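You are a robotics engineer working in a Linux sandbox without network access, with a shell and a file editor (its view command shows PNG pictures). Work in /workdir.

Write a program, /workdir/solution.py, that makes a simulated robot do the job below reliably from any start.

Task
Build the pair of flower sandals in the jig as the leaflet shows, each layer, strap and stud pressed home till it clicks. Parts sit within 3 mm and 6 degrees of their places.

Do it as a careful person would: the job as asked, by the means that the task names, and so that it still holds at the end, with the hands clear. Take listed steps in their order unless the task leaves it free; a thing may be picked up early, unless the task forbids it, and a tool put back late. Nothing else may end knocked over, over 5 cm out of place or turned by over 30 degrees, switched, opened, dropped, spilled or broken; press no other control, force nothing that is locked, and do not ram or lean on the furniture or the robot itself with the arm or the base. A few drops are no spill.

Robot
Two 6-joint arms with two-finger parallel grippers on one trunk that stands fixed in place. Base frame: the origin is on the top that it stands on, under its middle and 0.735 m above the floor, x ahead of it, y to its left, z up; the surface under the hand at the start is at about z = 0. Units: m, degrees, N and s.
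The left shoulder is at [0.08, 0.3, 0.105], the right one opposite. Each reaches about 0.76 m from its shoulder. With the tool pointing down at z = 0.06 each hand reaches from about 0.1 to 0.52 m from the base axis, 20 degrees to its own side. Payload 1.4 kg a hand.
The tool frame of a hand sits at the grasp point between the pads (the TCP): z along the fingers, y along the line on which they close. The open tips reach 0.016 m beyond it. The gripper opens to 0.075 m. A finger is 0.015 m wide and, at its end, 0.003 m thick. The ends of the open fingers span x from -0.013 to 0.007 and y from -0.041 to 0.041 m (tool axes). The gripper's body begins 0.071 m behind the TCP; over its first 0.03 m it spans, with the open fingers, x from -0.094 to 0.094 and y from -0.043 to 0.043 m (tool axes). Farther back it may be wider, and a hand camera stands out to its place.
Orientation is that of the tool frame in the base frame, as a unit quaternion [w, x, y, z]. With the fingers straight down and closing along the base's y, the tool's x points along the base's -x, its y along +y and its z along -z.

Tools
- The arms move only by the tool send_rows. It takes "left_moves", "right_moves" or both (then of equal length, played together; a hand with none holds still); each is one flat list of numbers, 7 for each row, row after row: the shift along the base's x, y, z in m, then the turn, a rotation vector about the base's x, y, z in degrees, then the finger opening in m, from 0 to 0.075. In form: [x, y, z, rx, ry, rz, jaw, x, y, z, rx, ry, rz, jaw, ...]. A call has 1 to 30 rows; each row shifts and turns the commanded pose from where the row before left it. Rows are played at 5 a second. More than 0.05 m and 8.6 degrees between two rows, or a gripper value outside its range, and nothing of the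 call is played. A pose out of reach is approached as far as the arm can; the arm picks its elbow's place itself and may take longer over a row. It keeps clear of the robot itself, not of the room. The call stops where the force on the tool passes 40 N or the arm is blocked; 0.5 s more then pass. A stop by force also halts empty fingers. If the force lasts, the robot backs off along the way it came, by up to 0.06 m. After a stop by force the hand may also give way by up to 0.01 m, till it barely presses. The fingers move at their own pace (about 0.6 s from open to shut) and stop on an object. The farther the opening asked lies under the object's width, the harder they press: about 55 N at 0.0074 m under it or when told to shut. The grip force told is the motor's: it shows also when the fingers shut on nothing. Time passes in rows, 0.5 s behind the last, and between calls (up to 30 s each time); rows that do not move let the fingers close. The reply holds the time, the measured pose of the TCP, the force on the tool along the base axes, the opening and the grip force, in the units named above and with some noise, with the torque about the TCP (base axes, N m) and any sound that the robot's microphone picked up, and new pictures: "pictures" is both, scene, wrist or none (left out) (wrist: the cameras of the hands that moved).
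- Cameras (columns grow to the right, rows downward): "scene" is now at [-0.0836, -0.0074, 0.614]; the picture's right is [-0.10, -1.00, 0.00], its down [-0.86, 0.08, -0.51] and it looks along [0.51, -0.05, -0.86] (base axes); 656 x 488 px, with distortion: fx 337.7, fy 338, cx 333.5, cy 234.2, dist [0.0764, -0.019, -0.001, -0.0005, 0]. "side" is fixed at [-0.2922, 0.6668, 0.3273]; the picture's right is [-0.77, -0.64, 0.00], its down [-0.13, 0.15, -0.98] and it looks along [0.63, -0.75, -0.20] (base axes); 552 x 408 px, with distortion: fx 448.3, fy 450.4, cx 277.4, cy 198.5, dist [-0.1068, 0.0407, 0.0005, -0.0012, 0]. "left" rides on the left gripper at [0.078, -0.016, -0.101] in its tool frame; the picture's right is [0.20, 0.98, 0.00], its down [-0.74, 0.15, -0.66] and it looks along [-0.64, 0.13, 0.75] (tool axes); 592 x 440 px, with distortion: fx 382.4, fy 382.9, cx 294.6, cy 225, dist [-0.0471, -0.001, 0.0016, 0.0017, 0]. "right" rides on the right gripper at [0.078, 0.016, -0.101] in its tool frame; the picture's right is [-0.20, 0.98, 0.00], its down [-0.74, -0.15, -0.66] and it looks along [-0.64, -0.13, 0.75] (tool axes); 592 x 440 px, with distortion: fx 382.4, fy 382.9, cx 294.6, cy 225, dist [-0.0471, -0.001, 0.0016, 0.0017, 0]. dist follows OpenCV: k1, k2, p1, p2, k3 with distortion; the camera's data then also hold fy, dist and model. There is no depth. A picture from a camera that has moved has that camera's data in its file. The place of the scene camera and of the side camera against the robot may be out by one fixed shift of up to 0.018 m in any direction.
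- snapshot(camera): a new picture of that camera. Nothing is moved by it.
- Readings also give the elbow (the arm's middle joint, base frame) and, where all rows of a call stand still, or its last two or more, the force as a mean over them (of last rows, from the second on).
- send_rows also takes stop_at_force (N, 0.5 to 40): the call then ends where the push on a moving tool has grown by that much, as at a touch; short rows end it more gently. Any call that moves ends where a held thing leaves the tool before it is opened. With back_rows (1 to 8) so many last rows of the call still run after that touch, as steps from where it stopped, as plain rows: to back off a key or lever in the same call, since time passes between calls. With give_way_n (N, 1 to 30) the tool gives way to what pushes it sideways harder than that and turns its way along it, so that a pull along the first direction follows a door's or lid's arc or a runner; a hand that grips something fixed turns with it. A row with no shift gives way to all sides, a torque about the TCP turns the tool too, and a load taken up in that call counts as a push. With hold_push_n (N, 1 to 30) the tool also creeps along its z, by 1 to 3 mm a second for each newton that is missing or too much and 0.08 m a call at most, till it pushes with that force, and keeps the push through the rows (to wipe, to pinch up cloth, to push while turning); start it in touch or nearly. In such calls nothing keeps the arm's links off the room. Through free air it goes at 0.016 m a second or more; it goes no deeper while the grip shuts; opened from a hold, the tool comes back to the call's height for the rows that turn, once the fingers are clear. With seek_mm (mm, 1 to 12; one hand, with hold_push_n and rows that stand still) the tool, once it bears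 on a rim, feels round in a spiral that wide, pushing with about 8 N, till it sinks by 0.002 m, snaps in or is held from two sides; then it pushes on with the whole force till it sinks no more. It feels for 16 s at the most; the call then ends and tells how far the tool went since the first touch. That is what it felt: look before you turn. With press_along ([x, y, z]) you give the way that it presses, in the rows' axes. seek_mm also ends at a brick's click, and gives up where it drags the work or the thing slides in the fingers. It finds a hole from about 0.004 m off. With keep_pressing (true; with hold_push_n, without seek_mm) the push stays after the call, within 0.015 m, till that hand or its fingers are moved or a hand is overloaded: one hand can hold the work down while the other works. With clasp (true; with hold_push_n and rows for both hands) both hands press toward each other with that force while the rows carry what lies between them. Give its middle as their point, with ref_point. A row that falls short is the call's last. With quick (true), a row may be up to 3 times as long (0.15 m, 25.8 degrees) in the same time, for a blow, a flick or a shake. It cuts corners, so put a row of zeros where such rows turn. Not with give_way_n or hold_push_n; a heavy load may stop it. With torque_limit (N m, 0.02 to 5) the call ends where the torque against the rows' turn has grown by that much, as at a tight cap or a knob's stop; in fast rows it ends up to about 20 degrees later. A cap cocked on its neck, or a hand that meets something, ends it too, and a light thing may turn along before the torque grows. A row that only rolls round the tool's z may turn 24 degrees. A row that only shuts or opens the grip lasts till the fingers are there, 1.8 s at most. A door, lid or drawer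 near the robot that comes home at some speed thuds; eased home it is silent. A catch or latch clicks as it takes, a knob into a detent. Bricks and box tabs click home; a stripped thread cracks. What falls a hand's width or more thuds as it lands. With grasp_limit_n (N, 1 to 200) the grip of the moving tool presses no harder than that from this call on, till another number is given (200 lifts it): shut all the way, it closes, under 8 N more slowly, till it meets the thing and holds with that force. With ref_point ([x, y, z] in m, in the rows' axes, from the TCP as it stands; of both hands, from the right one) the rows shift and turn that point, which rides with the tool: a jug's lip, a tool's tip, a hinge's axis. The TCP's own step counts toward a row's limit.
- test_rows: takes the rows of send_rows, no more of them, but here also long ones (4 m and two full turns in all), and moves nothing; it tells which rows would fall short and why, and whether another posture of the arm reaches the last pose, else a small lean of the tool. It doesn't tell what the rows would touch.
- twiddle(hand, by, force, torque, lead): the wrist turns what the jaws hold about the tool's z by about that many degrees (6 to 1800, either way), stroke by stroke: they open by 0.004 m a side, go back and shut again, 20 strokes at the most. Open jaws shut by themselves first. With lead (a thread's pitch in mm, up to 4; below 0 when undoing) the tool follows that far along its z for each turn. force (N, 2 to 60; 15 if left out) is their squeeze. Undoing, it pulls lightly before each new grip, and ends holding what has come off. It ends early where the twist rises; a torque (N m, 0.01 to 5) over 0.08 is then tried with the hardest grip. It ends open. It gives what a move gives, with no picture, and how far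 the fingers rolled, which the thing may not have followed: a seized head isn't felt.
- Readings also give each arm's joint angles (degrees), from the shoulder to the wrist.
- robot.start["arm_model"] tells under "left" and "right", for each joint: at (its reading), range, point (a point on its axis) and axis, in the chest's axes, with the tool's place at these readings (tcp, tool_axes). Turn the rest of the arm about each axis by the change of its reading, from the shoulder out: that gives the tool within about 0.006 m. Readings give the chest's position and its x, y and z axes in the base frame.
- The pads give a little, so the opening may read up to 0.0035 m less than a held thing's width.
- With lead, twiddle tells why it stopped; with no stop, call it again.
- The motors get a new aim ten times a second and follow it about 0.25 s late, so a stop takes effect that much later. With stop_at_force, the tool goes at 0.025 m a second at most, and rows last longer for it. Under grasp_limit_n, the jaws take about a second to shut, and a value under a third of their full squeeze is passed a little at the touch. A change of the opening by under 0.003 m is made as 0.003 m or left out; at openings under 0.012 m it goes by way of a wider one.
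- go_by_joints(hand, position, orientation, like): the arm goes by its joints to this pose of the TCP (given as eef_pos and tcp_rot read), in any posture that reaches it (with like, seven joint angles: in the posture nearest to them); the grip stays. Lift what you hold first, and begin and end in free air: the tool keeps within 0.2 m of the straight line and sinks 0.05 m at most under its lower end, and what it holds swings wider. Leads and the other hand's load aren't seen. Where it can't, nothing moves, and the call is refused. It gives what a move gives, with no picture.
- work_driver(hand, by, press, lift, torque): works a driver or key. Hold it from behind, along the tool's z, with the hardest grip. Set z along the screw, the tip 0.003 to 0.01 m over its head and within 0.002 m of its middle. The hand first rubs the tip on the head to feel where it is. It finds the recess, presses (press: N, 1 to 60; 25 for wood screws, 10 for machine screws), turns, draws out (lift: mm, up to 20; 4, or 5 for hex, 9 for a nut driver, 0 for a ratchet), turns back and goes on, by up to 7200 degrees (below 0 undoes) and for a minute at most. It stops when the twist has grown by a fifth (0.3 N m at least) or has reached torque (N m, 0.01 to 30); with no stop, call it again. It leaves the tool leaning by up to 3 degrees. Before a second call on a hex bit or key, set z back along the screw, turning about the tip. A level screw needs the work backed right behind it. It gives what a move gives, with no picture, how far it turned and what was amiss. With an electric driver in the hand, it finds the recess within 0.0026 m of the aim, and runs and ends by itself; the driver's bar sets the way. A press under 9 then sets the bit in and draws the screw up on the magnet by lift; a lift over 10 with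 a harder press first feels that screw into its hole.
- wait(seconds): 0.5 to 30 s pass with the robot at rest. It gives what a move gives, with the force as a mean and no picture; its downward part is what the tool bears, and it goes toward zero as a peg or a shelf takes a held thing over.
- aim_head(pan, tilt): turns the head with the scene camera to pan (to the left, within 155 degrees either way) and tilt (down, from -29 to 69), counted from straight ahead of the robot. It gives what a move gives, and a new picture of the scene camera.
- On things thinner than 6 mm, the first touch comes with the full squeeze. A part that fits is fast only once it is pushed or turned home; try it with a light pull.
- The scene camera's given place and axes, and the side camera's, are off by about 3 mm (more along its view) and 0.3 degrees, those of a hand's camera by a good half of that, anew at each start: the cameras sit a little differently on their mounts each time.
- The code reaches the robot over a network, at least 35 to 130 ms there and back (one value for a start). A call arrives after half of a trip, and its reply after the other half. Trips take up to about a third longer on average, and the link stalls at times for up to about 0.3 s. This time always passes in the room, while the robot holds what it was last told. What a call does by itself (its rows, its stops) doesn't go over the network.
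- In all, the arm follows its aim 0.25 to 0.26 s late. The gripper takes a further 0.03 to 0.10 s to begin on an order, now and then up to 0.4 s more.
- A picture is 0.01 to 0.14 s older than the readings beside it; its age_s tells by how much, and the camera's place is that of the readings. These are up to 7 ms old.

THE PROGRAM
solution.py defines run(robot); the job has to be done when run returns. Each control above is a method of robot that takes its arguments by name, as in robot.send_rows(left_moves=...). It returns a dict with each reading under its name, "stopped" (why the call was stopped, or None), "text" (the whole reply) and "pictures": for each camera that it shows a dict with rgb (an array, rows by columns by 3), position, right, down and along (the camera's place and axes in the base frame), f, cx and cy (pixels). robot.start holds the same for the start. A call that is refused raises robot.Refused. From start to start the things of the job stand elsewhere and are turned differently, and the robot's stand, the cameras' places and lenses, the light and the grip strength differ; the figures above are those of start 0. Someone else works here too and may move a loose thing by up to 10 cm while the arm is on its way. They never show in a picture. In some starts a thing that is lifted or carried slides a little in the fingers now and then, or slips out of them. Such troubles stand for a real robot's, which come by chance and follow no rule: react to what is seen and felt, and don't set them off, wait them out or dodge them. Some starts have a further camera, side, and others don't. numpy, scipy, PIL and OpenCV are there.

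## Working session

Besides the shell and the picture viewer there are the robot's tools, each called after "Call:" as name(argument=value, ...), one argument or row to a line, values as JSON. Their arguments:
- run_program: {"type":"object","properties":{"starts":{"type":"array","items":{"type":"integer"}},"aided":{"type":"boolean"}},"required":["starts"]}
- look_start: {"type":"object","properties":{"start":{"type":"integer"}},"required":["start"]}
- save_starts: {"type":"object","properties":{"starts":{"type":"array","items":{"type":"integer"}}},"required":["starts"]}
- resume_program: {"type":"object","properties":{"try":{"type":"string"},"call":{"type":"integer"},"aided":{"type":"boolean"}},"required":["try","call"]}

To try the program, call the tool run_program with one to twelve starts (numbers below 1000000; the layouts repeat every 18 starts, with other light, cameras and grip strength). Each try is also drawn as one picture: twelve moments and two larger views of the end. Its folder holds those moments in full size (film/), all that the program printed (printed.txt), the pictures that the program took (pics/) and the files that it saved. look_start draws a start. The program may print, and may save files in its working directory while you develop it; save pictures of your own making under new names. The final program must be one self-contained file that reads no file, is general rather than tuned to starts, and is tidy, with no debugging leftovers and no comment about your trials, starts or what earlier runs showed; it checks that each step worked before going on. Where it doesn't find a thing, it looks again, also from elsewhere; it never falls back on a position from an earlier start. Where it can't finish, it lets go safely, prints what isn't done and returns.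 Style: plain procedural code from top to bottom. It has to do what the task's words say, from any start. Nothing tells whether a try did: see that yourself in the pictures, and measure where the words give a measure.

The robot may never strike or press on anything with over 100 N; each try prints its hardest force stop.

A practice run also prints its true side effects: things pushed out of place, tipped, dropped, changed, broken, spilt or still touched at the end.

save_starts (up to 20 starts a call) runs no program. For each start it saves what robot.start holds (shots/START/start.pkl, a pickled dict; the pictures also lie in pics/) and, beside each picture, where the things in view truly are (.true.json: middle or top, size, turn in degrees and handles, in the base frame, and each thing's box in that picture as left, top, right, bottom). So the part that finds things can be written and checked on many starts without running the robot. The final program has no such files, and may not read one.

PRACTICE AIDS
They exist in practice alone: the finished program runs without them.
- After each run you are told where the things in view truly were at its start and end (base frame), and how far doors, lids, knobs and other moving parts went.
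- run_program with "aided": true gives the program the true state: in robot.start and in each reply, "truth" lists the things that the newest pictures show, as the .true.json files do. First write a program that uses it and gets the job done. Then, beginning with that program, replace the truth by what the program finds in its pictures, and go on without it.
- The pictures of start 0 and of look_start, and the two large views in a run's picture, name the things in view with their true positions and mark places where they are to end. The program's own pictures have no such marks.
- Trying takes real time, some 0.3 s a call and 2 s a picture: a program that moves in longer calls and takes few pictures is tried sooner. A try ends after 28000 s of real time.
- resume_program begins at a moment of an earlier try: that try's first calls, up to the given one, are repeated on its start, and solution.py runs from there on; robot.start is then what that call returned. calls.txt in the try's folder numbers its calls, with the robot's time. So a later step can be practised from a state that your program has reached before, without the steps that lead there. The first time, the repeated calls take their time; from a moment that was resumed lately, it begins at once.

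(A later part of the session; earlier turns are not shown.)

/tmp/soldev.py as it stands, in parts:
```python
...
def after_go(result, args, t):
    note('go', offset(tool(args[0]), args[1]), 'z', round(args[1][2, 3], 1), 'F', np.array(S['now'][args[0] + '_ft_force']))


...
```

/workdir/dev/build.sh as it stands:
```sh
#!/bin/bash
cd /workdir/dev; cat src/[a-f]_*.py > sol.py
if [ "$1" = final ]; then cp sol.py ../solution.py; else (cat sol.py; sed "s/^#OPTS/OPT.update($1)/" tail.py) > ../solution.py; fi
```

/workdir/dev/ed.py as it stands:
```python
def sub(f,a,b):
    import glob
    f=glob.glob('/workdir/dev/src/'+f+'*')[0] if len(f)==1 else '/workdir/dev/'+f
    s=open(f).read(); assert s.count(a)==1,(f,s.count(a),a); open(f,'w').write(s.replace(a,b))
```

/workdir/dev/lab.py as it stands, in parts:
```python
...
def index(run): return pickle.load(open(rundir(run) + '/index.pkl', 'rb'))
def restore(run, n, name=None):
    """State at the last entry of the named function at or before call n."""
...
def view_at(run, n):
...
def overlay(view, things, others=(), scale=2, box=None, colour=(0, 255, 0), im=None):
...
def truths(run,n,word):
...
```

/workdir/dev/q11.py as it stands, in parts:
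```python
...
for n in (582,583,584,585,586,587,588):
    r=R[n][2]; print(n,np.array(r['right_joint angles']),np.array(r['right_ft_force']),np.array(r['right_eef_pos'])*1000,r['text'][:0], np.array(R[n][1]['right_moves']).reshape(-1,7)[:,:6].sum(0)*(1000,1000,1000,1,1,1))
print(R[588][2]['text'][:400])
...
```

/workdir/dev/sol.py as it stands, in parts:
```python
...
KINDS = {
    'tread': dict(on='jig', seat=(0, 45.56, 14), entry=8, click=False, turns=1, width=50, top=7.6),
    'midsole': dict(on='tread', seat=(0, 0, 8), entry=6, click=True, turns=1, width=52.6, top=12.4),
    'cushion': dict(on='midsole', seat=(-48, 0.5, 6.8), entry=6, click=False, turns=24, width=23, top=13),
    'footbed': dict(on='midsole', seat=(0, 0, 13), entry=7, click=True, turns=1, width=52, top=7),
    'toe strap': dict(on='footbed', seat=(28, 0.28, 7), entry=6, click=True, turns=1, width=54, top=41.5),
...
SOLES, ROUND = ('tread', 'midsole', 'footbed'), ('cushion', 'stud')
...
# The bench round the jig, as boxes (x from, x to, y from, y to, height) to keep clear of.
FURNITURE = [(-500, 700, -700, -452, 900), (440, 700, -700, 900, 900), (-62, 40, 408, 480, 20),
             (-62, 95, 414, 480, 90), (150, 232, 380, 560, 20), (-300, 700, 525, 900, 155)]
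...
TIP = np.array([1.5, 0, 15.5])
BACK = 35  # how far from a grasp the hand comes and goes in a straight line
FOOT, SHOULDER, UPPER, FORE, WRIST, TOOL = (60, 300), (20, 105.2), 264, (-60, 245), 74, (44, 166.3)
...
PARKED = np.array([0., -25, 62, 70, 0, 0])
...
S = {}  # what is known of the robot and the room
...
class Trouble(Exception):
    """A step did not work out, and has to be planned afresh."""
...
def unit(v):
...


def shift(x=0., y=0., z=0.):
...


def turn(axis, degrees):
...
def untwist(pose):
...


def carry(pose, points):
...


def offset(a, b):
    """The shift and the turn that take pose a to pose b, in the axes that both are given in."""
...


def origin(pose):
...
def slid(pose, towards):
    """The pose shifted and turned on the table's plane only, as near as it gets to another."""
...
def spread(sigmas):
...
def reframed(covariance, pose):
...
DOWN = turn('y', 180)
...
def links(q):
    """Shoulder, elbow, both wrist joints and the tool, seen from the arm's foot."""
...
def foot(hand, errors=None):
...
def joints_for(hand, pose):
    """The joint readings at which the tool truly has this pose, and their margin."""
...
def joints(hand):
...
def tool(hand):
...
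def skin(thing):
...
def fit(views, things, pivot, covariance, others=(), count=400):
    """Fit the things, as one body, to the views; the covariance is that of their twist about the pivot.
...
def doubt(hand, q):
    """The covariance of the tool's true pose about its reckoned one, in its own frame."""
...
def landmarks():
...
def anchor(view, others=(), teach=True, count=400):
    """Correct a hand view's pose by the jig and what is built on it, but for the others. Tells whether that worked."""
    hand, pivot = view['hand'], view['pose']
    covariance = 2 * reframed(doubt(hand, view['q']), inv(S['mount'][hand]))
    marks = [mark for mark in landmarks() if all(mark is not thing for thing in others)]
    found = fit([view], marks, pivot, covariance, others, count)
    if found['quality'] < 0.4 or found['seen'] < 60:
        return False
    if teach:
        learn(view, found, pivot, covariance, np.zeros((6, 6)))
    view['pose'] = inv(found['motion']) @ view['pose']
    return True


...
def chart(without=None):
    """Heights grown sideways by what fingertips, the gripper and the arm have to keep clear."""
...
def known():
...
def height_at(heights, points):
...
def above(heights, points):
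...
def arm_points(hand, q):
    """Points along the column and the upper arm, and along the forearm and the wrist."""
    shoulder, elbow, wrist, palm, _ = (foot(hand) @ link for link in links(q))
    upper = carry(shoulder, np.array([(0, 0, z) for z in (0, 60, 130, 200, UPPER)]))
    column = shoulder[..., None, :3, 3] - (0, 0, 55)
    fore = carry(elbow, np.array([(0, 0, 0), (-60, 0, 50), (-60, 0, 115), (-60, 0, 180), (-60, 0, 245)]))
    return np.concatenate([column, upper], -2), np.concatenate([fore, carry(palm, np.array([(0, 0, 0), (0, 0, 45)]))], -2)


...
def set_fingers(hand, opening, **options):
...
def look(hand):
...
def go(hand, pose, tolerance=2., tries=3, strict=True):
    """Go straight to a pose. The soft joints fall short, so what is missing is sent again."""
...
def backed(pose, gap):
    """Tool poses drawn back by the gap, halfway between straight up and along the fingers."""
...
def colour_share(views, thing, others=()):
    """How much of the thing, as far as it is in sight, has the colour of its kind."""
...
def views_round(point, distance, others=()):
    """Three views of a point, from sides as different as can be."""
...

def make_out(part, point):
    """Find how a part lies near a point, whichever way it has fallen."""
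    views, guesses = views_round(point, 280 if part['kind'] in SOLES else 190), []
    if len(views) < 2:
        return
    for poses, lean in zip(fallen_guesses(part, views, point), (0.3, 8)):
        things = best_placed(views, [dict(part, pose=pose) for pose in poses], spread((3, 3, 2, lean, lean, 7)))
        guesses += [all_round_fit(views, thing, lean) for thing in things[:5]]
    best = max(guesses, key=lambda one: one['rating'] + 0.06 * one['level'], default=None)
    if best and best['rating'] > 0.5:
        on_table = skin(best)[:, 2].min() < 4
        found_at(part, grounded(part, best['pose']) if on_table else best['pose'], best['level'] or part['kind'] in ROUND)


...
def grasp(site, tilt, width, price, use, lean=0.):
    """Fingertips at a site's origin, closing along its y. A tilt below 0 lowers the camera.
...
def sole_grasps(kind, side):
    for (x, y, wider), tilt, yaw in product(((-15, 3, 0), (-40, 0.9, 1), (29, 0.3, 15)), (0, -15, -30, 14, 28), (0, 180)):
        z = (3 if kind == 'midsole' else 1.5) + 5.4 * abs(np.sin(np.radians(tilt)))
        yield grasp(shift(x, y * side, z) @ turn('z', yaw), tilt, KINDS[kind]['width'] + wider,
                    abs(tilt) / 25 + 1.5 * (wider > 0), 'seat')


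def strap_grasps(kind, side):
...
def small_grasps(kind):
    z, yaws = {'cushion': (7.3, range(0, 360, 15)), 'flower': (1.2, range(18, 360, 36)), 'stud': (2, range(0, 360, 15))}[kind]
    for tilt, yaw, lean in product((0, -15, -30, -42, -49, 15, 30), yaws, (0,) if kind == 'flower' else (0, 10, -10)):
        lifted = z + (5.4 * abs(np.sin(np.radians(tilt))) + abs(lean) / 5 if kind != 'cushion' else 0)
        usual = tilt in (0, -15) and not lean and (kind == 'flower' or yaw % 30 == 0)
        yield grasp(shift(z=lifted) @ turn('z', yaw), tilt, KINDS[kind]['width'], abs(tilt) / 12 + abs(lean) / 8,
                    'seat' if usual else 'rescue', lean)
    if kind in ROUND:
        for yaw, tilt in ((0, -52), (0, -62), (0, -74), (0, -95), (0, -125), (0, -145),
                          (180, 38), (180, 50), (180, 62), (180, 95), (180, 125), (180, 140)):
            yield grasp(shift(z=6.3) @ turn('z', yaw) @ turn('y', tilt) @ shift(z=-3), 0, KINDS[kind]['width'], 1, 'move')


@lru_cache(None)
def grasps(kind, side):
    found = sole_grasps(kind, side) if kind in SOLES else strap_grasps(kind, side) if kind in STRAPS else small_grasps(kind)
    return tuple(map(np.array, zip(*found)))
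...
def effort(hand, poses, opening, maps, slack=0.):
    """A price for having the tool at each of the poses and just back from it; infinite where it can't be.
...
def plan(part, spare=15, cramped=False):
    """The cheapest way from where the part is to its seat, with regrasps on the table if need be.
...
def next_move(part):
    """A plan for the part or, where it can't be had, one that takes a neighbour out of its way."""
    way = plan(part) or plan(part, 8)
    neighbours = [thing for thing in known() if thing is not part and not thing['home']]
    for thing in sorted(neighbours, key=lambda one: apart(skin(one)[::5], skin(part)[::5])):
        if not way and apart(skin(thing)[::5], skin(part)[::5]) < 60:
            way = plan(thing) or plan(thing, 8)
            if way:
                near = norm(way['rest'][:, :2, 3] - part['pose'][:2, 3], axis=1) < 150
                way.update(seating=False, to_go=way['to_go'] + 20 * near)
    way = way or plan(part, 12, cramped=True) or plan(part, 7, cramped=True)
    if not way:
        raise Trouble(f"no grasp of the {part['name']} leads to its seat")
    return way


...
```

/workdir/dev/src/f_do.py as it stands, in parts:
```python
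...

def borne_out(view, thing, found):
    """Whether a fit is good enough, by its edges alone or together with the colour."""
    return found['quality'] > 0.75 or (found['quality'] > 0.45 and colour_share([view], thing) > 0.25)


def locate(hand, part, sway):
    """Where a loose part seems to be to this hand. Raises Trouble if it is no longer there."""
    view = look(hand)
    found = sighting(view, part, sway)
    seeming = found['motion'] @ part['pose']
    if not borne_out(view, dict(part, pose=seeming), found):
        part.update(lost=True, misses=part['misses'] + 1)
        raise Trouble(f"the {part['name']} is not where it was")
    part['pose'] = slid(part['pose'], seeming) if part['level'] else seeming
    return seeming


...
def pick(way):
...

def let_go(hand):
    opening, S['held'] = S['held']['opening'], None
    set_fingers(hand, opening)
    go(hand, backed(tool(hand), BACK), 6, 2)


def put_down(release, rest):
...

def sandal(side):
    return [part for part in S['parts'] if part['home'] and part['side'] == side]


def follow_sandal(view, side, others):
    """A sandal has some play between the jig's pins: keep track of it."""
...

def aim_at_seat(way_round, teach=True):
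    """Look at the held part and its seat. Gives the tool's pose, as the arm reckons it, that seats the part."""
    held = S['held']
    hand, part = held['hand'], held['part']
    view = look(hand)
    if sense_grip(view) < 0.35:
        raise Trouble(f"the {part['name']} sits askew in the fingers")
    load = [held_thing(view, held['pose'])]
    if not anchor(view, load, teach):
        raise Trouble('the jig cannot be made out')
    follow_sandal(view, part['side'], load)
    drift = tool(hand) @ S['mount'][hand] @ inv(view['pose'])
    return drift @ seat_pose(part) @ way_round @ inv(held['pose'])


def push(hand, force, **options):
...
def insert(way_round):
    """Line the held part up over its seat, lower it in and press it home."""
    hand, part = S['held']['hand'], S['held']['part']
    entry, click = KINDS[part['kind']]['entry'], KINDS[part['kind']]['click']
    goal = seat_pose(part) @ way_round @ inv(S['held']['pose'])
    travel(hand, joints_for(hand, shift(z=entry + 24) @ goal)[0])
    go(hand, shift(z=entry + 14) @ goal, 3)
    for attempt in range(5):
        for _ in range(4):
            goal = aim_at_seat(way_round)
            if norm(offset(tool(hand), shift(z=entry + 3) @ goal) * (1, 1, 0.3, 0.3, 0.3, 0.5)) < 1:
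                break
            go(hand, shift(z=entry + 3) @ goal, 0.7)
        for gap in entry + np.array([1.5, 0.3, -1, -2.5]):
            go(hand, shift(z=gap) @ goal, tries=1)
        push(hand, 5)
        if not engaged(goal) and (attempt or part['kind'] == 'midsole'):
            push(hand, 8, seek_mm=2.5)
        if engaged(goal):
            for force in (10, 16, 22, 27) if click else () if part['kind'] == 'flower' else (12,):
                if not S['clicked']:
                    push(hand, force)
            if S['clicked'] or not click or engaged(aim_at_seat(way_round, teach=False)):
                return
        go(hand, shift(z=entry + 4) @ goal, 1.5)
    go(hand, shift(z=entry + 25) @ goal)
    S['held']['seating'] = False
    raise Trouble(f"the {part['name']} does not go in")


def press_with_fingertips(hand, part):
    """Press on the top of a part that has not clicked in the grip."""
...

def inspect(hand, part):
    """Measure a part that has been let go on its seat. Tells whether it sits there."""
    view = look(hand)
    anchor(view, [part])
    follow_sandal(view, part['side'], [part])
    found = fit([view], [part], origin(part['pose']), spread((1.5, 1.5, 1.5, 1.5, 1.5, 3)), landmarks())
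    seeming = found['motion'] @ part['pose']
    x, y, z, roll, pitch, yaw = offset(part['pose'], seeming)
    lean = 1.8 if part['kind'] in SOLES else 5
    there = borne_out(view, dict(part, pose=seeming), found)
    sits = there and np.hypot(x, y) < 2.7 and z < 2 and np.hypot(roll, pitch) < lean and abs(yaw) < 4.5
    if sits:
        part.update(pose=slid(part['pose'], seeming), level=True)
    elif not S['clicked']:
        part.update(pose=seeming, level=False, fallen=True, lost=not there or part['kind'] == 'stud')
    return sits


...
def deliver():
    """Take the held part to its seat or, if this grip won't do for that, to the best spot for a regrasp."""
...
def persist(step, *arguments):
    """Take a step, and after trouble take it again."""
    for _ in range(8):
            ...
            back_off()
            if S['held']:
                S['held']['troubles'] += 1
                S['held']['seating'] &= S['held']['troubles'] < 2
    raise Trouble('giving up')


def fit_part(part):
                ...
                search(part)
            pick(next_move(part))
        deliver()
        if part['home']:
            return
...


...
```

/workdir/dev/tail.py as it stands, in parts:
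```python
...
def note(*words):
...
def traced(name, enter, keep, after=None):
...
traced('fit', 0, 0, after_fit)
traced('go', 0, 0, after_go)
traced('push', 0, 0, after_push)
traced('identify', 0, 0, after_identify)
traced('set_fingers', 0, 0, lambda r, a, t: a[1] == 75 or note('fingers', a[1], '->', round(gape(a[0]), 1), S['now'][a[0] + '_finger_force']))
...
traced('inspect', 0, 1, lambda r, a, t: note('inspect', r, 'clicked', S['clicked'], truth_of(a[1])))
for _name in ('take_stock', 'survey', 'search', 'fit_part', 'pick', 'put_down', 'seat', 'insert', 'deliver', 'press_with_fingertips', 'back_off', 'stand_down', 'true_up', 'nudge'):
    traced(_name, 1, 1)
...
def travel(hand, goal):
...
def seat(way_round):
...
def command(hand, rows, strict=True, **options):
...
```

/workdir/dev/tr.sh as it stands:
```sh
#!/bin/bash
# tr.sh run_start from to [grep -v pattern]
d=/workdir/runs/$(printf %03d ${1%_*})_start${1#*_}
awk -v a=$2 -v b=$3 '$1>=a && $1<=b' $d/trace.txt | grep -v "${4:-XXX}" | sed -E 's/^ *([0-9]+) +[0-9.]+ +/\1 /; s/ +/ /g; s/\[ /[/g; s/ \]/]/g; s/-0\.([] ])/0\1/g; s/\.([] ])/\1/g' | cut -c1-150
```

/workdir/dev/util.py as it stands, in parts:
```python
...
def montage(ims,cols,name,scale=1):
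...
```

```bash
cd /workdir/dev && cat > /tmp/d.py <<'E'
import sys; sys.path.insert(0,'/workdir/dev')
from lab import *
ims=[]
for run in ('19_12','19_13','19_14','19_16'):
    e=[e for e in index(run) if e[1]=='make_out'][-1]
    a=restore(run,e[0],'make_out'); R=S['robot'].R
    ns=[n for n in R if n>e[0] and R[n][2]['pictures']][:3]
    vs=[view_at(run,n) for n in ns]
    for v in vs: anchor(v,(),False)
    e2=[x for x in index(run) if x[1]=='fit_part'][-1]
    part=restore(run,e2[0],'fit_part')[0]
    print(run,ns,part['name'],untwist(part['pose']),part['level'],S['hands'],S['base'][:3,3])
    for v in vs[:2]: ims.append(cv2.resize(overlay(v,[part],[t for t in known() if t is not part],scale=2)[:730,100:1084],None,fx=0.5,fy=0.5,interpolation=cv2.INTER_AREA))
montage(ims,4,'a',1)
E
python /tmp/d.py
```

```text
1222 2161.2 fit jig 14 q=0.66 n=1209 [ 0.3  0.9 -0.3  0.2 -0.1 -0. ]
1222 2161.2 fit jig 14 q=0.68 n=862 [ 0.6 -1.4 -0.3 -0.1  0.   0.1]
1222 2161.2 fit jig 14 q=0.71 n=717 [-1.4  0.8 -0.8 -0.1  0.3  0. ]
19_12 [1224, 1227, 1229] right flower [ 42.9  67.4  27.1  15.7 -53.2  84.8] False ['left', 'right'] [-302.5  125.     0. ]
 413  769.8 fit jig 4 q=0.71 n=840 [-0.2 -0.8 -0.4  0.1 -0.1  0.1]
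 413  769.8 fit jig 4 q=0.59 n=541 [ 0.3  0.1 -0.2  0.3  0.  -0. ]
 413  769.8 fit jig 4 q=0.63 n=677 [ 0.2 -0.5  0.1 -0.1 -0.1  0. ]
19_13 [415, 417, 419] right midsole [  48.9 -131.1    0.4   -0.3   -0.2   -4.8] True ['left', 'right'] [-302.5   25.     0. ]
 394  777.8 fit jig 6 q=0.68 n=315 [ 1.2  0.3  0.1  0.1 -0.1  0. ]
 394  777.8 fit jig 6 q=0.76 n=703 [-0.1 -0.2 -0.2  0.  -0.1  0.1]
 394  777.8 fit jig 6 q=0.75 n=231 [ 0.9 -0.7 -0.6  0.1 -0.   0.2]
19_14 [396, 398, 401] right cushion [  29.7 -114.4   12.3  -72.4   59.    53.6] True ['left', 'right'] [-302.5   42.5    0. ]
 290  579.3 fit jig 5 q=0.65 n=604 [ 0.4  0.5 -0.8  0.1  0.2 -0.2]
 290  579.3 fit jig 5 q=0.66 n=676 [-0.5  0.3 -0.3 -0.   0.1 -0.3]
 290  579.3 fit jig 5 q=0.76 n=451 [-0.8 -0.5 -1.6  0.2  0.2 -0.2]
19_16 [292, 294, 297] left cushion [ -81.1   26.    26.7 -120.5   14.9  117.9] True ['left', 'right'] [-300.   40.    0.]
```

View /workdir/view/a.png

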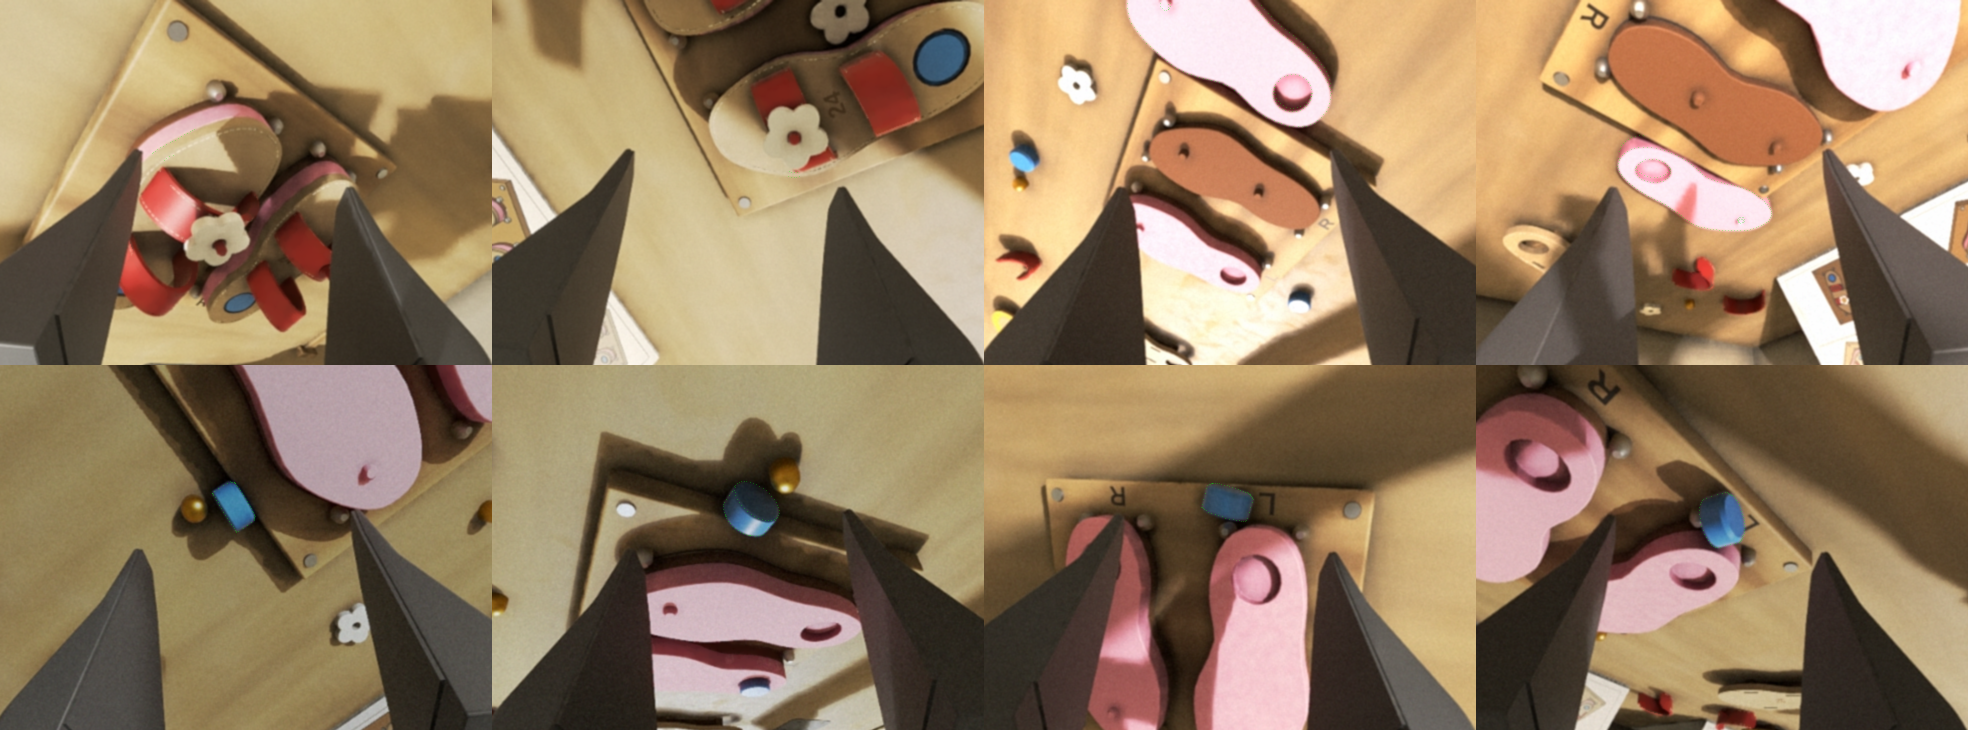

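```bash
cd /workdir/dev && grep -B1 "inspect False" ../runs/01[679]*/trace.txt | grep -v "^--" | sed -E 's/..\/runs\/0//; s/start//; s/\/trace.txt//; s/ +/ /g; s/\| mine.*//' | cut -c1-150; n=$(grep "cannot be made out" ../runs/019_start15/trace.txt | head -1 | awk '{print $1}'); ./tr.sh 19_15 $((n-30)) $((n+8)) "go \|guess" | tail -32
```

```text
16_2- 848 1317.2 fit stud 1 q=0.59 n=29 [-1. 3.7 -1.5 -0.3 -0.1 0.1]
16_2: 848 1317.2 inspect False clicked False truth [ 332. -288. 87.] yaw -49.0 tilt 41 z [0.076, 0.098] 
16_3- 763 1260.9 fit stud 1 q=0.48 n=44 [ 1.3 -2.4 1.3 0.2 0.1 0. ]
16_3: 763 1260.9 inspect False clicked False truth [251. -80. 7.] yaw -169.0 tilt 103 z [-0.004, 0.018] 
16_3- 893 1457.0 fit stud 1 q=0.25 n=48 [ 1.9 -2.1 0.4 0.3 0.2 -0.3]
16_3: 893 1457.0 inspect False clicked False truth [ 181. -194. 21.] yaw -139.0 tilt 98 z [0.011, 0.03] 
19_12- 132 293.7 fit tread 1 q=0.67 n=196 [-1.5 0.8 2.8 -0.3 2. 0.5]
19_12: 132 293.7 inspect False clicked False truth [303. -93. 24.] yaw 1.0 tilt 3 z [0.014, 0.035] 
19_12- 169 340.7 fit tread 1 q=0.86 n=135 [ 0.4 -0.4 0.2 -1.7 0.6 0.9]
19_12: 169 340.7 inspect False clicked False truth [306. -95. 21.] yaw 1.0 tilt 0 z [0.014, 0.028] 
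19_12- 252 469.4 fit tread 1 q=0.57 n=188 [-3.4 0.4 1.3 1.6 1.3 -0.2]
19_12: 252 469.4 inspect False clicked False truth [ 298. -185. 25.] yaw -1.0 tilt 5 z [0.012, 0.039] 
19_12- 295 524.8 fit tread 1 q=0.80 n=152 [ 0.5 -0.5 -0. 0.5 2.6 0.5]
19_12: 295 524.8 inspect False clicked False truth [ 306. -186. 21.] yaw 1.0 tilt 0 z [0.014, 0.028] 
19_13- 128 301.2 fit tread 1 q=0.67 n=136 [-3.6 -2. 2.3 -2.1 2.6 0.1]
19_13: 128 301.2 inspect False clicked False truth [300. 4. 25.] yaw 1.0 tilt 5 z [0.012, 0.039] 
19_13- 204 413.1 fit tread 1 q=0.48 n=193 [-2.7 1.3 0.2 0.3 1.1 1. ]
19_13: 204 413.1 inspect False clicked False truth [298. -84. 26.] yaw 0.0 tilt 5 z [0.012, 0.039] 
19_17- 154 315.3 fit tread 1 q=0.71 n=161 [ 0.4 0.3 -0.8 2.1 -0.7 0.2]
19_17: 154 315.3 inspect False clicked False truth [305. -85. 21.] yaw 0.0 tilt 0 z [0.014, 0.028] 
813 fit instep strap 1 q=0.51 n=87 [0.4 -0.2 3.7 -1.1 5.7 0.9]
813 fit jig 12 q=0.72 n=572 [-0.7 0 0.3 -0.1 0 0.1]
813 fit tread 5 q=0.72 n=186 [0 -0.1 -0.2 0 0 -0.1]
813 aim [-0.8 -1.3 -8.8 -0.2 0.2 0.3] slip [0.1 0 0.4 -0.2 0 0]
815 fit instep strap 1 q=0.75 n=79 [-0.1 -0.1 -0.5 0.2 -0.2 0.3]
815 fit instep strap 1 q=0.62 n=86 [1 0.2 2 -1 4.4 1.5]
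815 fit jig 12 q=0.74 n=580 [-0.8 0.1 0.1 -0.2 0 0.1]
815 fit tread 5 q=0.74 n=198 [-0.1 0 -0.2 -0.1 0 0.1]
815 aim [-0.2 -0.1 -8.8 -0.1 0.3 0.7] slip [0.1 -0.1 0.5 -0.2 -0.2 -0.3]
820 push 5 [-14 -48.1 59.9] F [3.1 0.8 6.6] w 37.1
821 push 10 [-14.1 -48.4 59.5] F [1.8 1.1 9.7] w 36.9
822 push 16 [-14.2 -48.2 58.7] F [1.3 0.9 19.7] w 36.9
823 push 22 [-14.9 -48.3 58.1] F [3.4 0.8 22.8] w 37.1
824 push 27 [-16.6 -48.9 57] F [1.5 0 26.5] w 37.1
825 fit instep strap 1 q=0.79 n=81 [-0.4 -0.2 -0.5 0.6 -0.6 0.3]
825 fit jig 12 q=0.34 n=554 [-1.1 -2.1 -1.1 0.1 0.4 -0.1]
825 TROUBLE aim_at_seat the jig cannot be made out
825 back_off
827 fit_part right instep strap
827 deliver
827 seat [0 0 0 0 0 0]
827 insert [0 0 0 0 0 0]
828 travel right [22.4 3.5 108.4 65.2 -1.4 24] 0.0s
830 fit instep strap 1 q=0.77 n=79 [0 0 -0.6 0.2 0 -0.1]
830 fit jig 12 q=0.75 n=616 [-0.3 -0.8 0.1 -0.2 -0.1 0.1]
830 fit tread 5 q=0.72 n=201 [0 -0.2 0 0 0 -0.2]
830 aim [0.6 -0.5 -20.3 -0.3 -1.2 -0.9] slip [0 0 0.6 -0.2 0 0.1]
832 fit instep strap 1 q=0.70 n=81 [0.1 0.1 -0.4 0.5 0.5 -0.6]
832 fit instep strap 1 q=0.43 n=99 [-3.4 -0.5 6.6 1.8 1.6 4.8]
832 fit jig 12 q=0.72 n=580 [-0.5 -1 0.1 -0.3 0 0.1]
832 fit tread 5 q=0.71 n=208 [0 0.2 -0.3 -0.1 0 0.3]
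832 aim [-0.2 -0.1 -9.4 0 -0.5 -0.1] slip [-0.1 0.1 0.4 -0.5 0.5 0.6]
```

```bash
cd /workdir/dev && grep -h "TROUBLE.*\(reach\|free way\|blocked\)" ../runs/01[679]*/trace.txt | wc -l; grep "TROUBLE.*\(reach\|free way\|blocked\|force\)" ../runs/01[679]*/trace.txt | sed -E 's/..\/runs\/0//; s/start//; s/\/trace.txt//; s/ +/ /g' | cut -c1-210; n=$(grep "TROUBLE.*blocked" ../runs/019_start12/trace.txt | head -1 | awk '{print $1}'); ./tr.sh 19_12 $((n-22)) $((n+3)) "fit \|guess" | tail -32
```

```text
11
16_1: 57 144.5 TROUBLE travel the right arm has no free way
16_11: 583 921.7 TROUBLE go the right arm did not get there: stopped in row 4 (right hand): the arm was blocked; the commanded pose is now the measured one
16_11: 588 928.9 TROUBLE travel the right arm did not get there: out of reach
19_12: 31 93.8 TROUBLE travel the right arm has no free way
19_12: 708 1218.1 TROUBLE go the left arm did not get there: out of reach
19_12: 847 1454.7 TROUBLE travel the right arm did not get there: stopped in row 2 (right hand): the arm was blocked (forearm on something outside); the commanded pose is now the measured one
19_12:1163 2015.5 TROUBLE travel the right arm did not get there: out of reach
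19_12:1199 2087.4 TROUBLE travel the right arm has no free way
19_14: 50 129.3 TROUBLE travel the right arm has no free way
19_14: 50 129.3 TROUBLE travel the right arm has no free way
19_14: 143 331.6 TROUBLE travel the left arm has no free way
825 fingers 19 -> 19.6 0.0
826 go [-1.7 -0.3 2.1 -0.2 -0.2 -0.1] z 61.2 F [0.9 -0.8 -1.1]
826 plan right toe strap right grip [14.3 0 11.7 0 41 0] seating False 0.8s
826 pick right toe strap right grip [14.3 0 11.7 0 41 0] seating False
827 fingers 69 -> 69.3 0.0
828 travel right [-15.9 10.2 123 0.6 6.3 -6.8] 0.0s
829 go [0.7 -0.1 0 -0.3 0.2 -0.1] z 57.5 F [-0.2 0.1 0.3]
830 located [182.2 -316.3 11.8 -18.7 -88.9 -7.2] truth [468 -448 11] yaw 83.0 tilt 91 z [-0.007, 0.03] | mine [484.7 -441.3 11.8]
831 go [0.4 -1.6 -0.5 0.1 -0.3 -0.8] z 38.5 F [-0.7 0.4 0.9]
832 located [182.4 -314.8 12 -18.7 -89.1 -7.3] truth [468 -448 11] yaw 83.0 tilt 91 z [-0.007, 0.03] | mine [484.9 -439.8 11.8]
833 go [0.4 0.1 1.1 0.2 -0.2 0.1] z 28.7 F [-1.3 -0.1 0.7]
835 go [-0.4 0.3 0 0 0.2 0] z 26.0 F [-0.5 0.3 -0.5]
836 fingers 0 -> 54.2 35.5
837 go [1.4 0.5 -0.1 0.1 0 0] z 58.2 F [0.2 -1.1 -0.7]
838 deliver
838 put_down [1.9 -242 7.6 -4 -2.5 -115.6] [1.9 -242 6 0 0 -115.6]
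839 travel right [-45.5 16.8 119.3 63.8 -30.5 65.2] 0.0s
840 go [0.7 -1.4 0.5 -0.2 0.1 0.3] z 27.1 F [1.2 1.2 2.1]
843 go [0.8 -0.7 0 -0.5 -0.3 -0.1] z 18.4 F [0 0.5 4.1]
844 fingers 69 -> 68.9 0.0
846 go [9.4 -13.2 -1.5 -3 -3.1 -1.2] z 51.7 F [4.9 11.3 -5.4]
846 plan right toe strap right grip [1.5 0 19 0 0 0] seating True 0.8s
846 pick right toe strap right grip [1.5 0 19 0 0 0] seating True
846 fingers 69 -> 69.3 0.0
847 !! stopped in row 2 (right hand): the arm was blocked (forearm on something outside); the commanded pose is now the measured one None 
847 TROUBLE travel the right arm did not get there: stopped in row 2 (right hand): the arm was blocked (forearm on something outside); the commanded p
847 back_off
849 !! stopped in row 3 (right hand): the arm was blocked; the commanded pose is now the measured one None 
850 go [8.3 -13.1 -2.4 -3.1 -3.1 -0.6] z 79.6 F [0.8 6.9 -5.4]
850 fit_part right toe strap
850 plan right toe strap right grip [1.5 0 19 0 0 0] seating True 0.8s
850 pick right toe strap right grip [1.5 0 19 0 0 0] seating True
```

```bash
cd /workdir/dev && cat > /tmp/c.py <<'E'
import sys; sys.path.insert(0,'/workdir/dev')
from lab import *
for run,ns in (('19_12',(843,846,847,850)),('16_11',(582,583,585))):
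    restore(run,ns[0]); R=S['robot'].R
    for n in ns:
        S['now'].update(R[n][2]); h=S['working']; q=joints(h); up,fore=arm_points(h,q)
        print(run,n,h,q,'F',S['now'][h+'_ft_force'],'elbow',up[-1],'fore',fore[1],fore[-3],fore[-2],fore[-1],'tool',tool(h)[:3,3])
# closest approach of the forearm to the right wall in all runs
rows=[]
for d in sorted(glob.glob('/workdir/runs/01[679]*')):
    run=os.path.basename(d).replace('_start','_').lstrip('0'); restore(run,10**6); R=S['robot'].R; best=(0,)
    for n in R:
        if 'right_tcp_rot' not in R[n][2] or n<5: continue
        S['now'].update(R[n][2]); q=joints('right'); up,fore=arm_points('right',q); P=np.vstack([up,fore]); i=P[:,1].argmin()
        if P[i,1]<best[0]: best=(P[i,1],n,i,P[i],q[4],R[n][2]['right_ft_force'])
    print(run,*best[1:])
E
python /tmp/c.py
```

```text
19_12 843 right [-45.6  20.6 122.6  56.7 -30.7  65. ] F [0.0, 0.5, 4.1] elbow [-185.3 -246.2  354.3] fore [-130.7 -301.9  350.8] [ -47.8 -385.8  195.5] [ -64.8 -368.   125.8] [ -57.4 -342.6   89.4] tool [  -4.6 -253.    18.4]
19_12 846 right [-46.9  17.7 118.6  69.1 -29.8  62.5] F [4.9, 11.3, -5.4] elbow [-195.9 -238.6  358.6] fore [-142.7 -295.5  364.5] [ -49.6 -394.3  224.6] [ -70.7 -371.3  157.5] [ -65.5 -343.9  122.2] tool [ -18.1 -250.2   53.2]
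19_12 847 right [-46.8  17.2 118.9  70.6 -29.9  62.6] F [1.4, 1.7, 0.3] elbow [-197.2 -236.8  359.3] fore [-143.9 -293.6  365.4] [ -50.2 -392.4  225.9] [ -72.4 -368.4  159.5] [ -67.8 -340.4  124.7] tool [ -21.4 -245.3   56.7]
19_12 850 right [-47.5  15.7 116.1  79.6 -29.3  61.3] F [0.8, 6.9, -5.4] elbow [-202.5 -233.   361.2] fore [-150.4 -289.9  373.1] [ -51.2 -397.4  244.1] [ -76.8 -369.1  180.7] [ -74.1 -339.3  147.2] tool [ -31.9 -240.5   82. ]
16_11 582 right [-72.6  37.6  83.4  71.3 -34.9  52.1] F [0.2, 0.9, 1.2] elbow [-198.2 -133.5  316.1] fore [-176.8 -203.8  342.4] [-124.7 -363.5  243.2] [-127.8 -348.4  170.8] [-104.8 -333.2  135.3] tool [ -21.8 -264.5   57.4]
16_11 583 right [-71.4  43.7  75.1  81.  -33.4  44. ] F [-0.7, 1.7, -0.3] elbow [-187.2 -152.5  298.1] fore [-164.7 -221.4  327.2] [-108.1 -383.4  234.7] [-114.5 -359.8  164.9] [ -94.3 -339.9  130. ] tool [ -23.  -257.1   54.5]
16_11 585 right [-72.   43.6  70.9  88.9 -33.2  43.2] F [1.3, 3.9, -2.5] elbow [-189.5 -152.7  298.5] fore [-168.5 -219.6  333. ] [-111.9 -388.4  253.5] [-119.5 -360.5  185.4] [ -99.9 -338.7  151.3] tool [ -29.8 -252.8   79.1]
16_1 32 5 [-351.3 -367.8  310.2] -1.2527239808752908 [1.3, 0.8, 0.7]
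16_11 587 10 [-112.2 -389.3  256.2] -32.754394257115806 [-1.1, 14.9, -5.9]
16_2 705 10 [-239.9 -343.7  267.3] -48.73407293160725 [0.5, 0.3, -0.2]
16_3 491 10 [ 114.4 -372.8  230.8] -36.5900966576116 [0.4, 0.2, -0.3]
16_4 539 11 [ 177.  -384.9  229.9] -33.86238575345268 [0.5, 0.1, 0.6]
16_8 31 5 [-347.1 -370.1  305.5] -4.1058727097214875 [0.5, 0.1, 1.4]
17_10 28 5 [-325.  -394.7  339.3] -0.3266383429458877 [1.1, 0.5, 0.6]
17_11 458 10 [-260.2 -362.7  273.5] -49.02872170943609 [0.5, 3.2, -0.3]
17_5 554 11 [  99.4 -387.   201.5] -51.945332954637166 [0.3, -0.2, 0.3]
17_6 609 11 [ 214.5 -390.6  236.1] -11.61283087173013 [-1.3, 0.2, -0.4]
17_9 28 5 [-346.4 -371.4  304.7] -2.439367099333976 [-0.6, -0.4, 0.7]
19_12 851 10 [ -50.6 -397.8  244.1] -29.308398276047843 [-0.3, 8.0, -3.4]
19_13 374 5 [-280.4 -387.6  318.2] 1.8748199988867973 [0.1, 1.2, 1.3]
19_14 106 11 [ -32.9 -359.3  303. ] -12.114199996792427 [-0.7, 1.0, 1.1]
19_15 58 12 [-209.4 -340.2  258.5] 8.493587883207145 [0.7, -1.6, 1.9]
19_16 28 5 [-340.3 -375.8  303.7] -0.8591370417707727 [0.4, -2.2, -1.9]
19_17 27 5 [-338.8 -373.8  306.4] -0.13030107263661955 [0.0, -0.7, -0.7]
```

View /workdir/runs/019_start12/film/09_1503s.png

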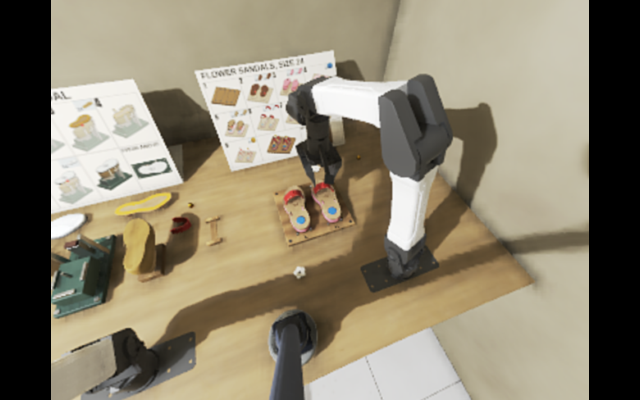

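```bash
cd /workdir/dev && python - <<'E'
from ed import sub
# wall and wrist housing
sub('a',"FURNITURE = [(-500, 700, -700, -452, 900)","FURNITURE = [(-500, 700, -700, -447, 900)")
sub('c',"""    fore = carry(elbow, np.array([(0, 0, 0), (-60, 0, 50), (-60, 0, 115), (-60, 0, 180), (-60, 0, 245)]))
    return np.concatenate([column, upper], -2), np.concatenate([fore, carry(palm, np.array([(0, 0, 0), (0, 0, 45)]))], -2)
""","""    fore = carry(elbow, np.array([(0, 0, 0)] + [(FORE[0], 0, z) for z in (50, 115, 180, 245, 285)]))
    wrist = carry(palm, np.array([(0, 0, 0), (0, 0, 45)]))
    return np.concatenate([column, upper], -2), np.concatenate([fore, wrist], -2)
""")
sub('c',"shoulder, elbow, wrist, palm, _ = (foot(hand) @ link for link in links(q))","shoulder, elbow, _, palm, _ = (foot(hand) @ link for link in links(q))")
# a loaded arm bends
sub('b',"covariance = 2 * reframed(doubt(hand, view['q']), inv(S['mount'][hand]))","covariance = (2 if teach else 6) * reframed(doubt(hand, view['q']), inv(S['mount'][hand]))")
sub('b',"found = fit([view], marks, pivot, covariance, others, count)","found = fit([view], marks, pivot, covariance, others, count if teach else 1200)")
sub('f','''def aim_at_seat(way_round, teach=True):
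    """Look at the held part and its seat. Gives the tool's pose, as the arm reckons it, that seats the part."""''',
'''def aim_at_seat(way_round, pressing=False):
    """Look at the held part and its seat. Gives the tool's pose, as the arm reckons it, that seats the part."""''')
sub('f',"if not anchor(view, load, teach):","if not anchor(view, load, teach=not pressing) and not pressing:")
sub('f',"aim_at_seat(way_round, teach=False)","aim_at_seat(way_round, pressing=True)")
# second opinion
sub('f','''def inspect(hand, part):
    """Measure a part that has been let go on its seat. Tells whether it sits there."""
    view = look(hand)
    anchor(view, [part])
    follow_sandal(view, part['side'], [part])
    found = fit([view], [part], origin(part['pose']), spread((1.5, 1.5, 1.5, 1.5, 1.5, 3)), landmarks())
    seeming = found['motion'] @ part['pose']
    x, y, z, roll, pitch, yaw = offset(part['pose'], seeming)
    lean = 1.8 if part['kind'] in SOLES else 5
    there = borne_out(view, dict(part, pose=seeming), found)
    sits = there and np.hypot(x, y) < 2.7 and z < 2 and np.hypot(roll, pitch) < lean and abs(yaw) < 4.5
    if sits:
        part.update(pose=slid(part['pose'], seeming), level=True)
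    elif not S['clicked']:
        part.update(pose=seeming, level=False, fallen=True, lost=not there or part['kind'] == 'stud')
    return sits
''','''def measure(views, part):
    """How a part seems to sit on its seat, and its misfit: 1 at the most that will do, infinite if it isn't there."""
    found = fit(views, [part], origin(part['pose']), spread((1.5, 1.5, 1.5, 1.5, 1.5, 3)), landmarks(), 400 * len(views))
    seeming = found['motion'] @ part['pose']
    x, y, z, roll, pitch, yaw = offset(part['pose'], seeming)
    misfit = max(np.hypot(x, y) / 2.7, z / 2, np.hypot(roll, pitch) / (1.8 if part['kind'] in SOLES else 5), abs(yaw) / 4.5)
    return seeming, misfit if borne_out(views, dict(part, pose=seeming), found) else np.inf


def inspect(hand, part):
    """Measure a part that has been let go on its seat, from more sides if in doubt. Tells whether it sits there."""
    view = look(hand)
    anchor(view, [part])
    follow_sandal(view, part['side'], [part])
    seeming, misfit = measure([view], part)
    if misfit > 0.7 and not S['clicked']:
        seeming, misfit = measure([view] + views_round(part['pose'][:3, 3], 200, [part]), part)
    if misfit < 1:
        part.update(pose=slid(part['pose'], seeming), level=True)
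    elif not S['clicked']:
        part.update(pose=seeming, level=False, fallen=True, lost=misfit > 3 or part['kind'] == 'stud')
    return misfit < 1
''')
sub('f','''def borne_out(view, thing, found):''','''def borne_out(views, thing, found):''')
sub('f',"colour_share([view], thing) > 0.25","colour_share(views, thing) > 0.25")
sub('f',"if not borne_out(view, dict(part, pose=seeming), found):","if not borne_out([view], dict(part, pose=seeming), found):")
sub('f','''    let_go(hand)
    sits = inspect(hand, part)
    if sits and kind['click'] and not S['clicked']:
        press_with_fingertips(hand, part)
''','''    let_go(hand)
    over_it, sits = joints(hand), inspect(hand, part)
    if sits and kind['click'] and not S['clicked']:
        travel(hand, over_it)
        press_with_fingertips(hand, part)
''')
# plausibility of a fallen part's pose
sub('d','''    best = max(guesses, key=lambda one: one['rating'] + 0.06 * one['level'], default=None)
''','''    best = max(filter(supported, guesses), key=lambda one: one['rating'] + 0.06 * one['level'], default=None)
''')
sub('d','''def make_out(part, point):''','''def supported(thing):
    """Whether a thing rests on what is known, and is neither sunk in it nor afloat."""
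    points, maps = skin(thing), chart()
    sunk = points[:, 2] + 4 < height_at(maps['tips'], points)
    return sunk.mean() < 0.4 and above(maps['tight'], points) < 6


def make_out(part, point):''')
# more rescue grasps
sub('e','''                    abs(tilt) / 25 + 1.5 * (wider > 0), 'seat')
''','''                    abs(tilt) / 25 + 1.5 * (wider > 0), 'seat')
        yield grasp(shift(x, y * side, z + 2.5) @ turn('z', yaw), tilt, KINDS[kind]['width'] + wider, 4, 'rescue')
''')
sub('e','''KINDS[kind]['width'], 1, 'move')
''','''KINDS[kind]['width'], 1, 'move')
    if kind == 'cushion':
        for height, yaw, tilt in product((-2, 4), (90, -90), (0, -20, -40, 20)):
            site = shift(z=6.5) @ turn('y', -90) @ shift(z=height) @ turn('z', yaw)
            yield grasp(site, tilt, KINDS[kind]['top'], 2, 'rescue')
''')
sub('e','''    """A plan for the part or, where it can't be had, one that takes a neighbour out of its way."""''',
'''    """A plan for the part or, where it can't be had, one that takes a neighbour out of its way, or None."""''')
sub('e','''    way = way or plan(part, 12, cramped=True) or plan(part, 7, cramped=True)
    if not way:
        raise Trouble(f"no grasp of the {part['name']} leads to its seat")
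    return way
''','''    return way or plan(part, 12, cramped=True) or plan(part, 7, cramped=True)


def plan_shove(part):
    """The best straight push of the shut fingertips that takes a part into the open: hand, first pose, shift."""
    maps, with_it, points, rng = chart(part), chart(), skin(part), S['rng']
    middle, lowest = points.mean(0) * (1, 1, 0), points[:, 2].min()
    best = (np.inf, None, None, None)
    for heading, length in product(range(0, 360, 15), (25, 55, 90, 130)):
        frame = shift(*middle) @ turn('z', heading)
        steps = np.linspace(0, length, 12)[:, None] * frame[:3, 0]
        way = points[::5] + steps[:, None]
        snags = (way[..., 2] + 2 < height_at(maps['tips'], way)).mean(1)
        if snags.max() > snags[0] + 0.04 or way[-1, :, 0].min() < S['base'][0, 3] + 60:
            continue
        ahead, aside, _ = carry(inv(frame), points).T
        sides, tilts = rng.uniform(0.8 * aside.min(), 0.8 * aside.max(), 60), rng.uniform(-40, 25, 60)
        rear = np.where(np.abs(aside - sides[:, None]) < 6, ahead, 0).min(1)
        starts = (frame @ shift(rear - rng.uniform(8, 18, 60), sides, lowest + 1.5 + np.abs(tilts) / 11)
                  @ turn('z', rng.uniform(0, 360, 60)) @ turn('y', tilts) @ DOWN @ shift(*-TIP))
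        crowded = (height_at(maps['wide'], way[-1]) > lowest + 1).mean()
        for hand in S['hands']:
            price = effort(hand, starts, 0, with_it) + np.abs(sides) / np.ptp(aside) * 10 + length / 50 + 30 * crowded
            for i in [i for i in np.argsort(price)[:5] if price[i] < best[0]]:
                total = price[i] + effort(hand, shift(*steps.T) @ starts[i], 0, maps).max()
                best = min(best, (total, hand, starts[i], steps[-1]), key=lambda one: one[0])
    if best[0] == np.inf:
        raise Trouble(f"the {part['name']} can be neither grasped nor pushed clear")
    return best[1:]
''')
sub('f','''def sandal(side):''','''def shove(part):
    """Push a part that cannot be grasped into the open."""
    hand, start, step = plan_shove(part)
    beside = inv(part['pose']) @ start
    set_fingers(hand, 0, grasp_limit_n=40)
    travel(hand, joints_for(hand, backed(start, BACK))[0])
    go(hand, backed(start, BACK), 3)
    start = locate(hand, part, 5) @ beside
    go(hand, backed(start, 8), 1.5)
    go(hand, start, 1)
    way, count = offset(links(joints(hand))[-1], links(joints_for(hand, shift(*step) @ start)[0])[-1]), int(norm(step) / 5)
    command(hand, np.tile(way / count, (count, 1)), strict=False, stop_at_force=20)
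    part.update(pose=shift(*offset(start, tool(hand))[:3]) @ part['pose'], lost=True, fallen=True)
    go(hand, shift(*-4 * unit(step)) @ backed(tool(hand), BACK), 6, 2)


def sandal(side):''')
sub('f','''            pick(next_move(part))
        deliver()
''','''            way = next_move(part)
            if not way:
                shove(part)
                continue
            pick(way)
        deliver()
''')
sub('f','''    if S['held']:
        S['held']['seating'] = False
        deliver()
    travel(S['working'], PARKED)
''','''    if S['held'] and S['held']['troubles'] < 12:
        S['held']['seating'] = False
        deliver()
    if S['held']:
        for _ in range(3):
            push(S['working'], 3)
        let_go(S['working'])
    travel(S['working'], PARKED)
''')
sub('tail.py',"'true_up', 'nudge'):","'true_up', 'nudge', 'shove'):")
sub('tail.py',"traced('go', 0, 0, after_go)","traced('go', 0, 0, after_go)\ntraced('plan_shove', 0, 0, lambda r, a, t: note('shove plan', r[0], untwist(r[1] @ shift(*TIP) @ DOWN), r[2], f'{t:.1f}s'))\ntraced('measure', 0, 0, lambda r, a, t: note('misfit', len(a[0]), f'{r[1]:.2f}'))")
E
./build.sh; cat > /tmp/d.py <<'E'
import sys; sys.path.insert(0,'/workdir/dev')
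from lab import *
for run in ('19_12','19_13','19_14','19_16','19_17'):
    e2=[x for x in index(run) if x[1]=='fit_part'][-1]
    part=restore(run,e2[0],'fit_part')[0]
    print('==',run,part['name'],untwist(part['pose']))
    if run=='19_12':
        part['lost']=True; print('supported',supported(part)); part['lost']=False
        print(truths(run,1227,'flower')); part['pose']=shift(0,-2,14)
    w=next_move(part)
    try: plan_shove(part)
    except Trouble as t: print(t)
E
python /tmp/d.py | cut -c1-170
```

```text
== 19_12 right flower [ 42.9  67.4  27.1  15.7 -53.2  84.8]
supported False
[([292, -133, 17], 130.0, 0), ([333, -93, 75], -1.0, 0), ([442, 200, 6], 38.0, 0), ([457, -367, 6], 108.0, 0)]
   0 2161.2 plan None 0.7s
   0 2161.2 plan None 0.6s
   0 2161.2 plan None 0.6s
   0 2161.2 plan None 0.6s
   0 2161.2 shove plan left [ 28.6  -3.2  18.   -0.9 -27.   -3.6] [-130.    0.    0.] 0.1s
== 19_13 right midsole [  48.9 -131.1    0.4   -0.3   -0.2   -4.8]
 419  769.8 plan None 0.8s
 419  769.8 plan None 0.8s
 419  769.8 plan None 0.9s
 419  769.8 plan None 0.8s
 419  769.8 shove plan right [ 132.8 -114.1    2.2    4.5   -6.3   71.8] [-53.1 -14.2   0. ] 0.4s
== 19_14 right cushion [  29.7 -114.4   12.3  -72.4   59.    53.6]
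 418  835.0 plan right cushion right grip [-18.1  -6.7   6.5  77.6 -54.3 -54.3] seating False 2.3s
 418  835.0 shove plan right [  52.8 -109.2    2.3    2.9   -8.1   39.5] [-125.6  -33.6    0. ] 0.2s
== 19_16 left cushion [ -81.1   26.    26.7 -120.5   14.9  117.9]
 297  579.3 plan None 2.2s
 297  579.3 plan left cushion right grip [-16.8   8.8   6.5  45.5 -97.5 -97.5] seating False 2.6s
 297  579.3 shove plan left [-82.   57.1  18.1 -17.2 -22.2 -74.1] [ -6.5 -24.1   0. ] 0.6s
== 19_17 right tread [  0.4 -45.2  13.2   2.1  -0.7   0.2]
 172  354.1 plan right tread right grip [-46.5  -0.9  20.9   0.  -30.    0. ] seating False 1.1s
 172  354.1 TROUBLE plan_shove the right tread can be neither grasped nor pushed clear
the right tread can be neither grasped nor pushed clear
```

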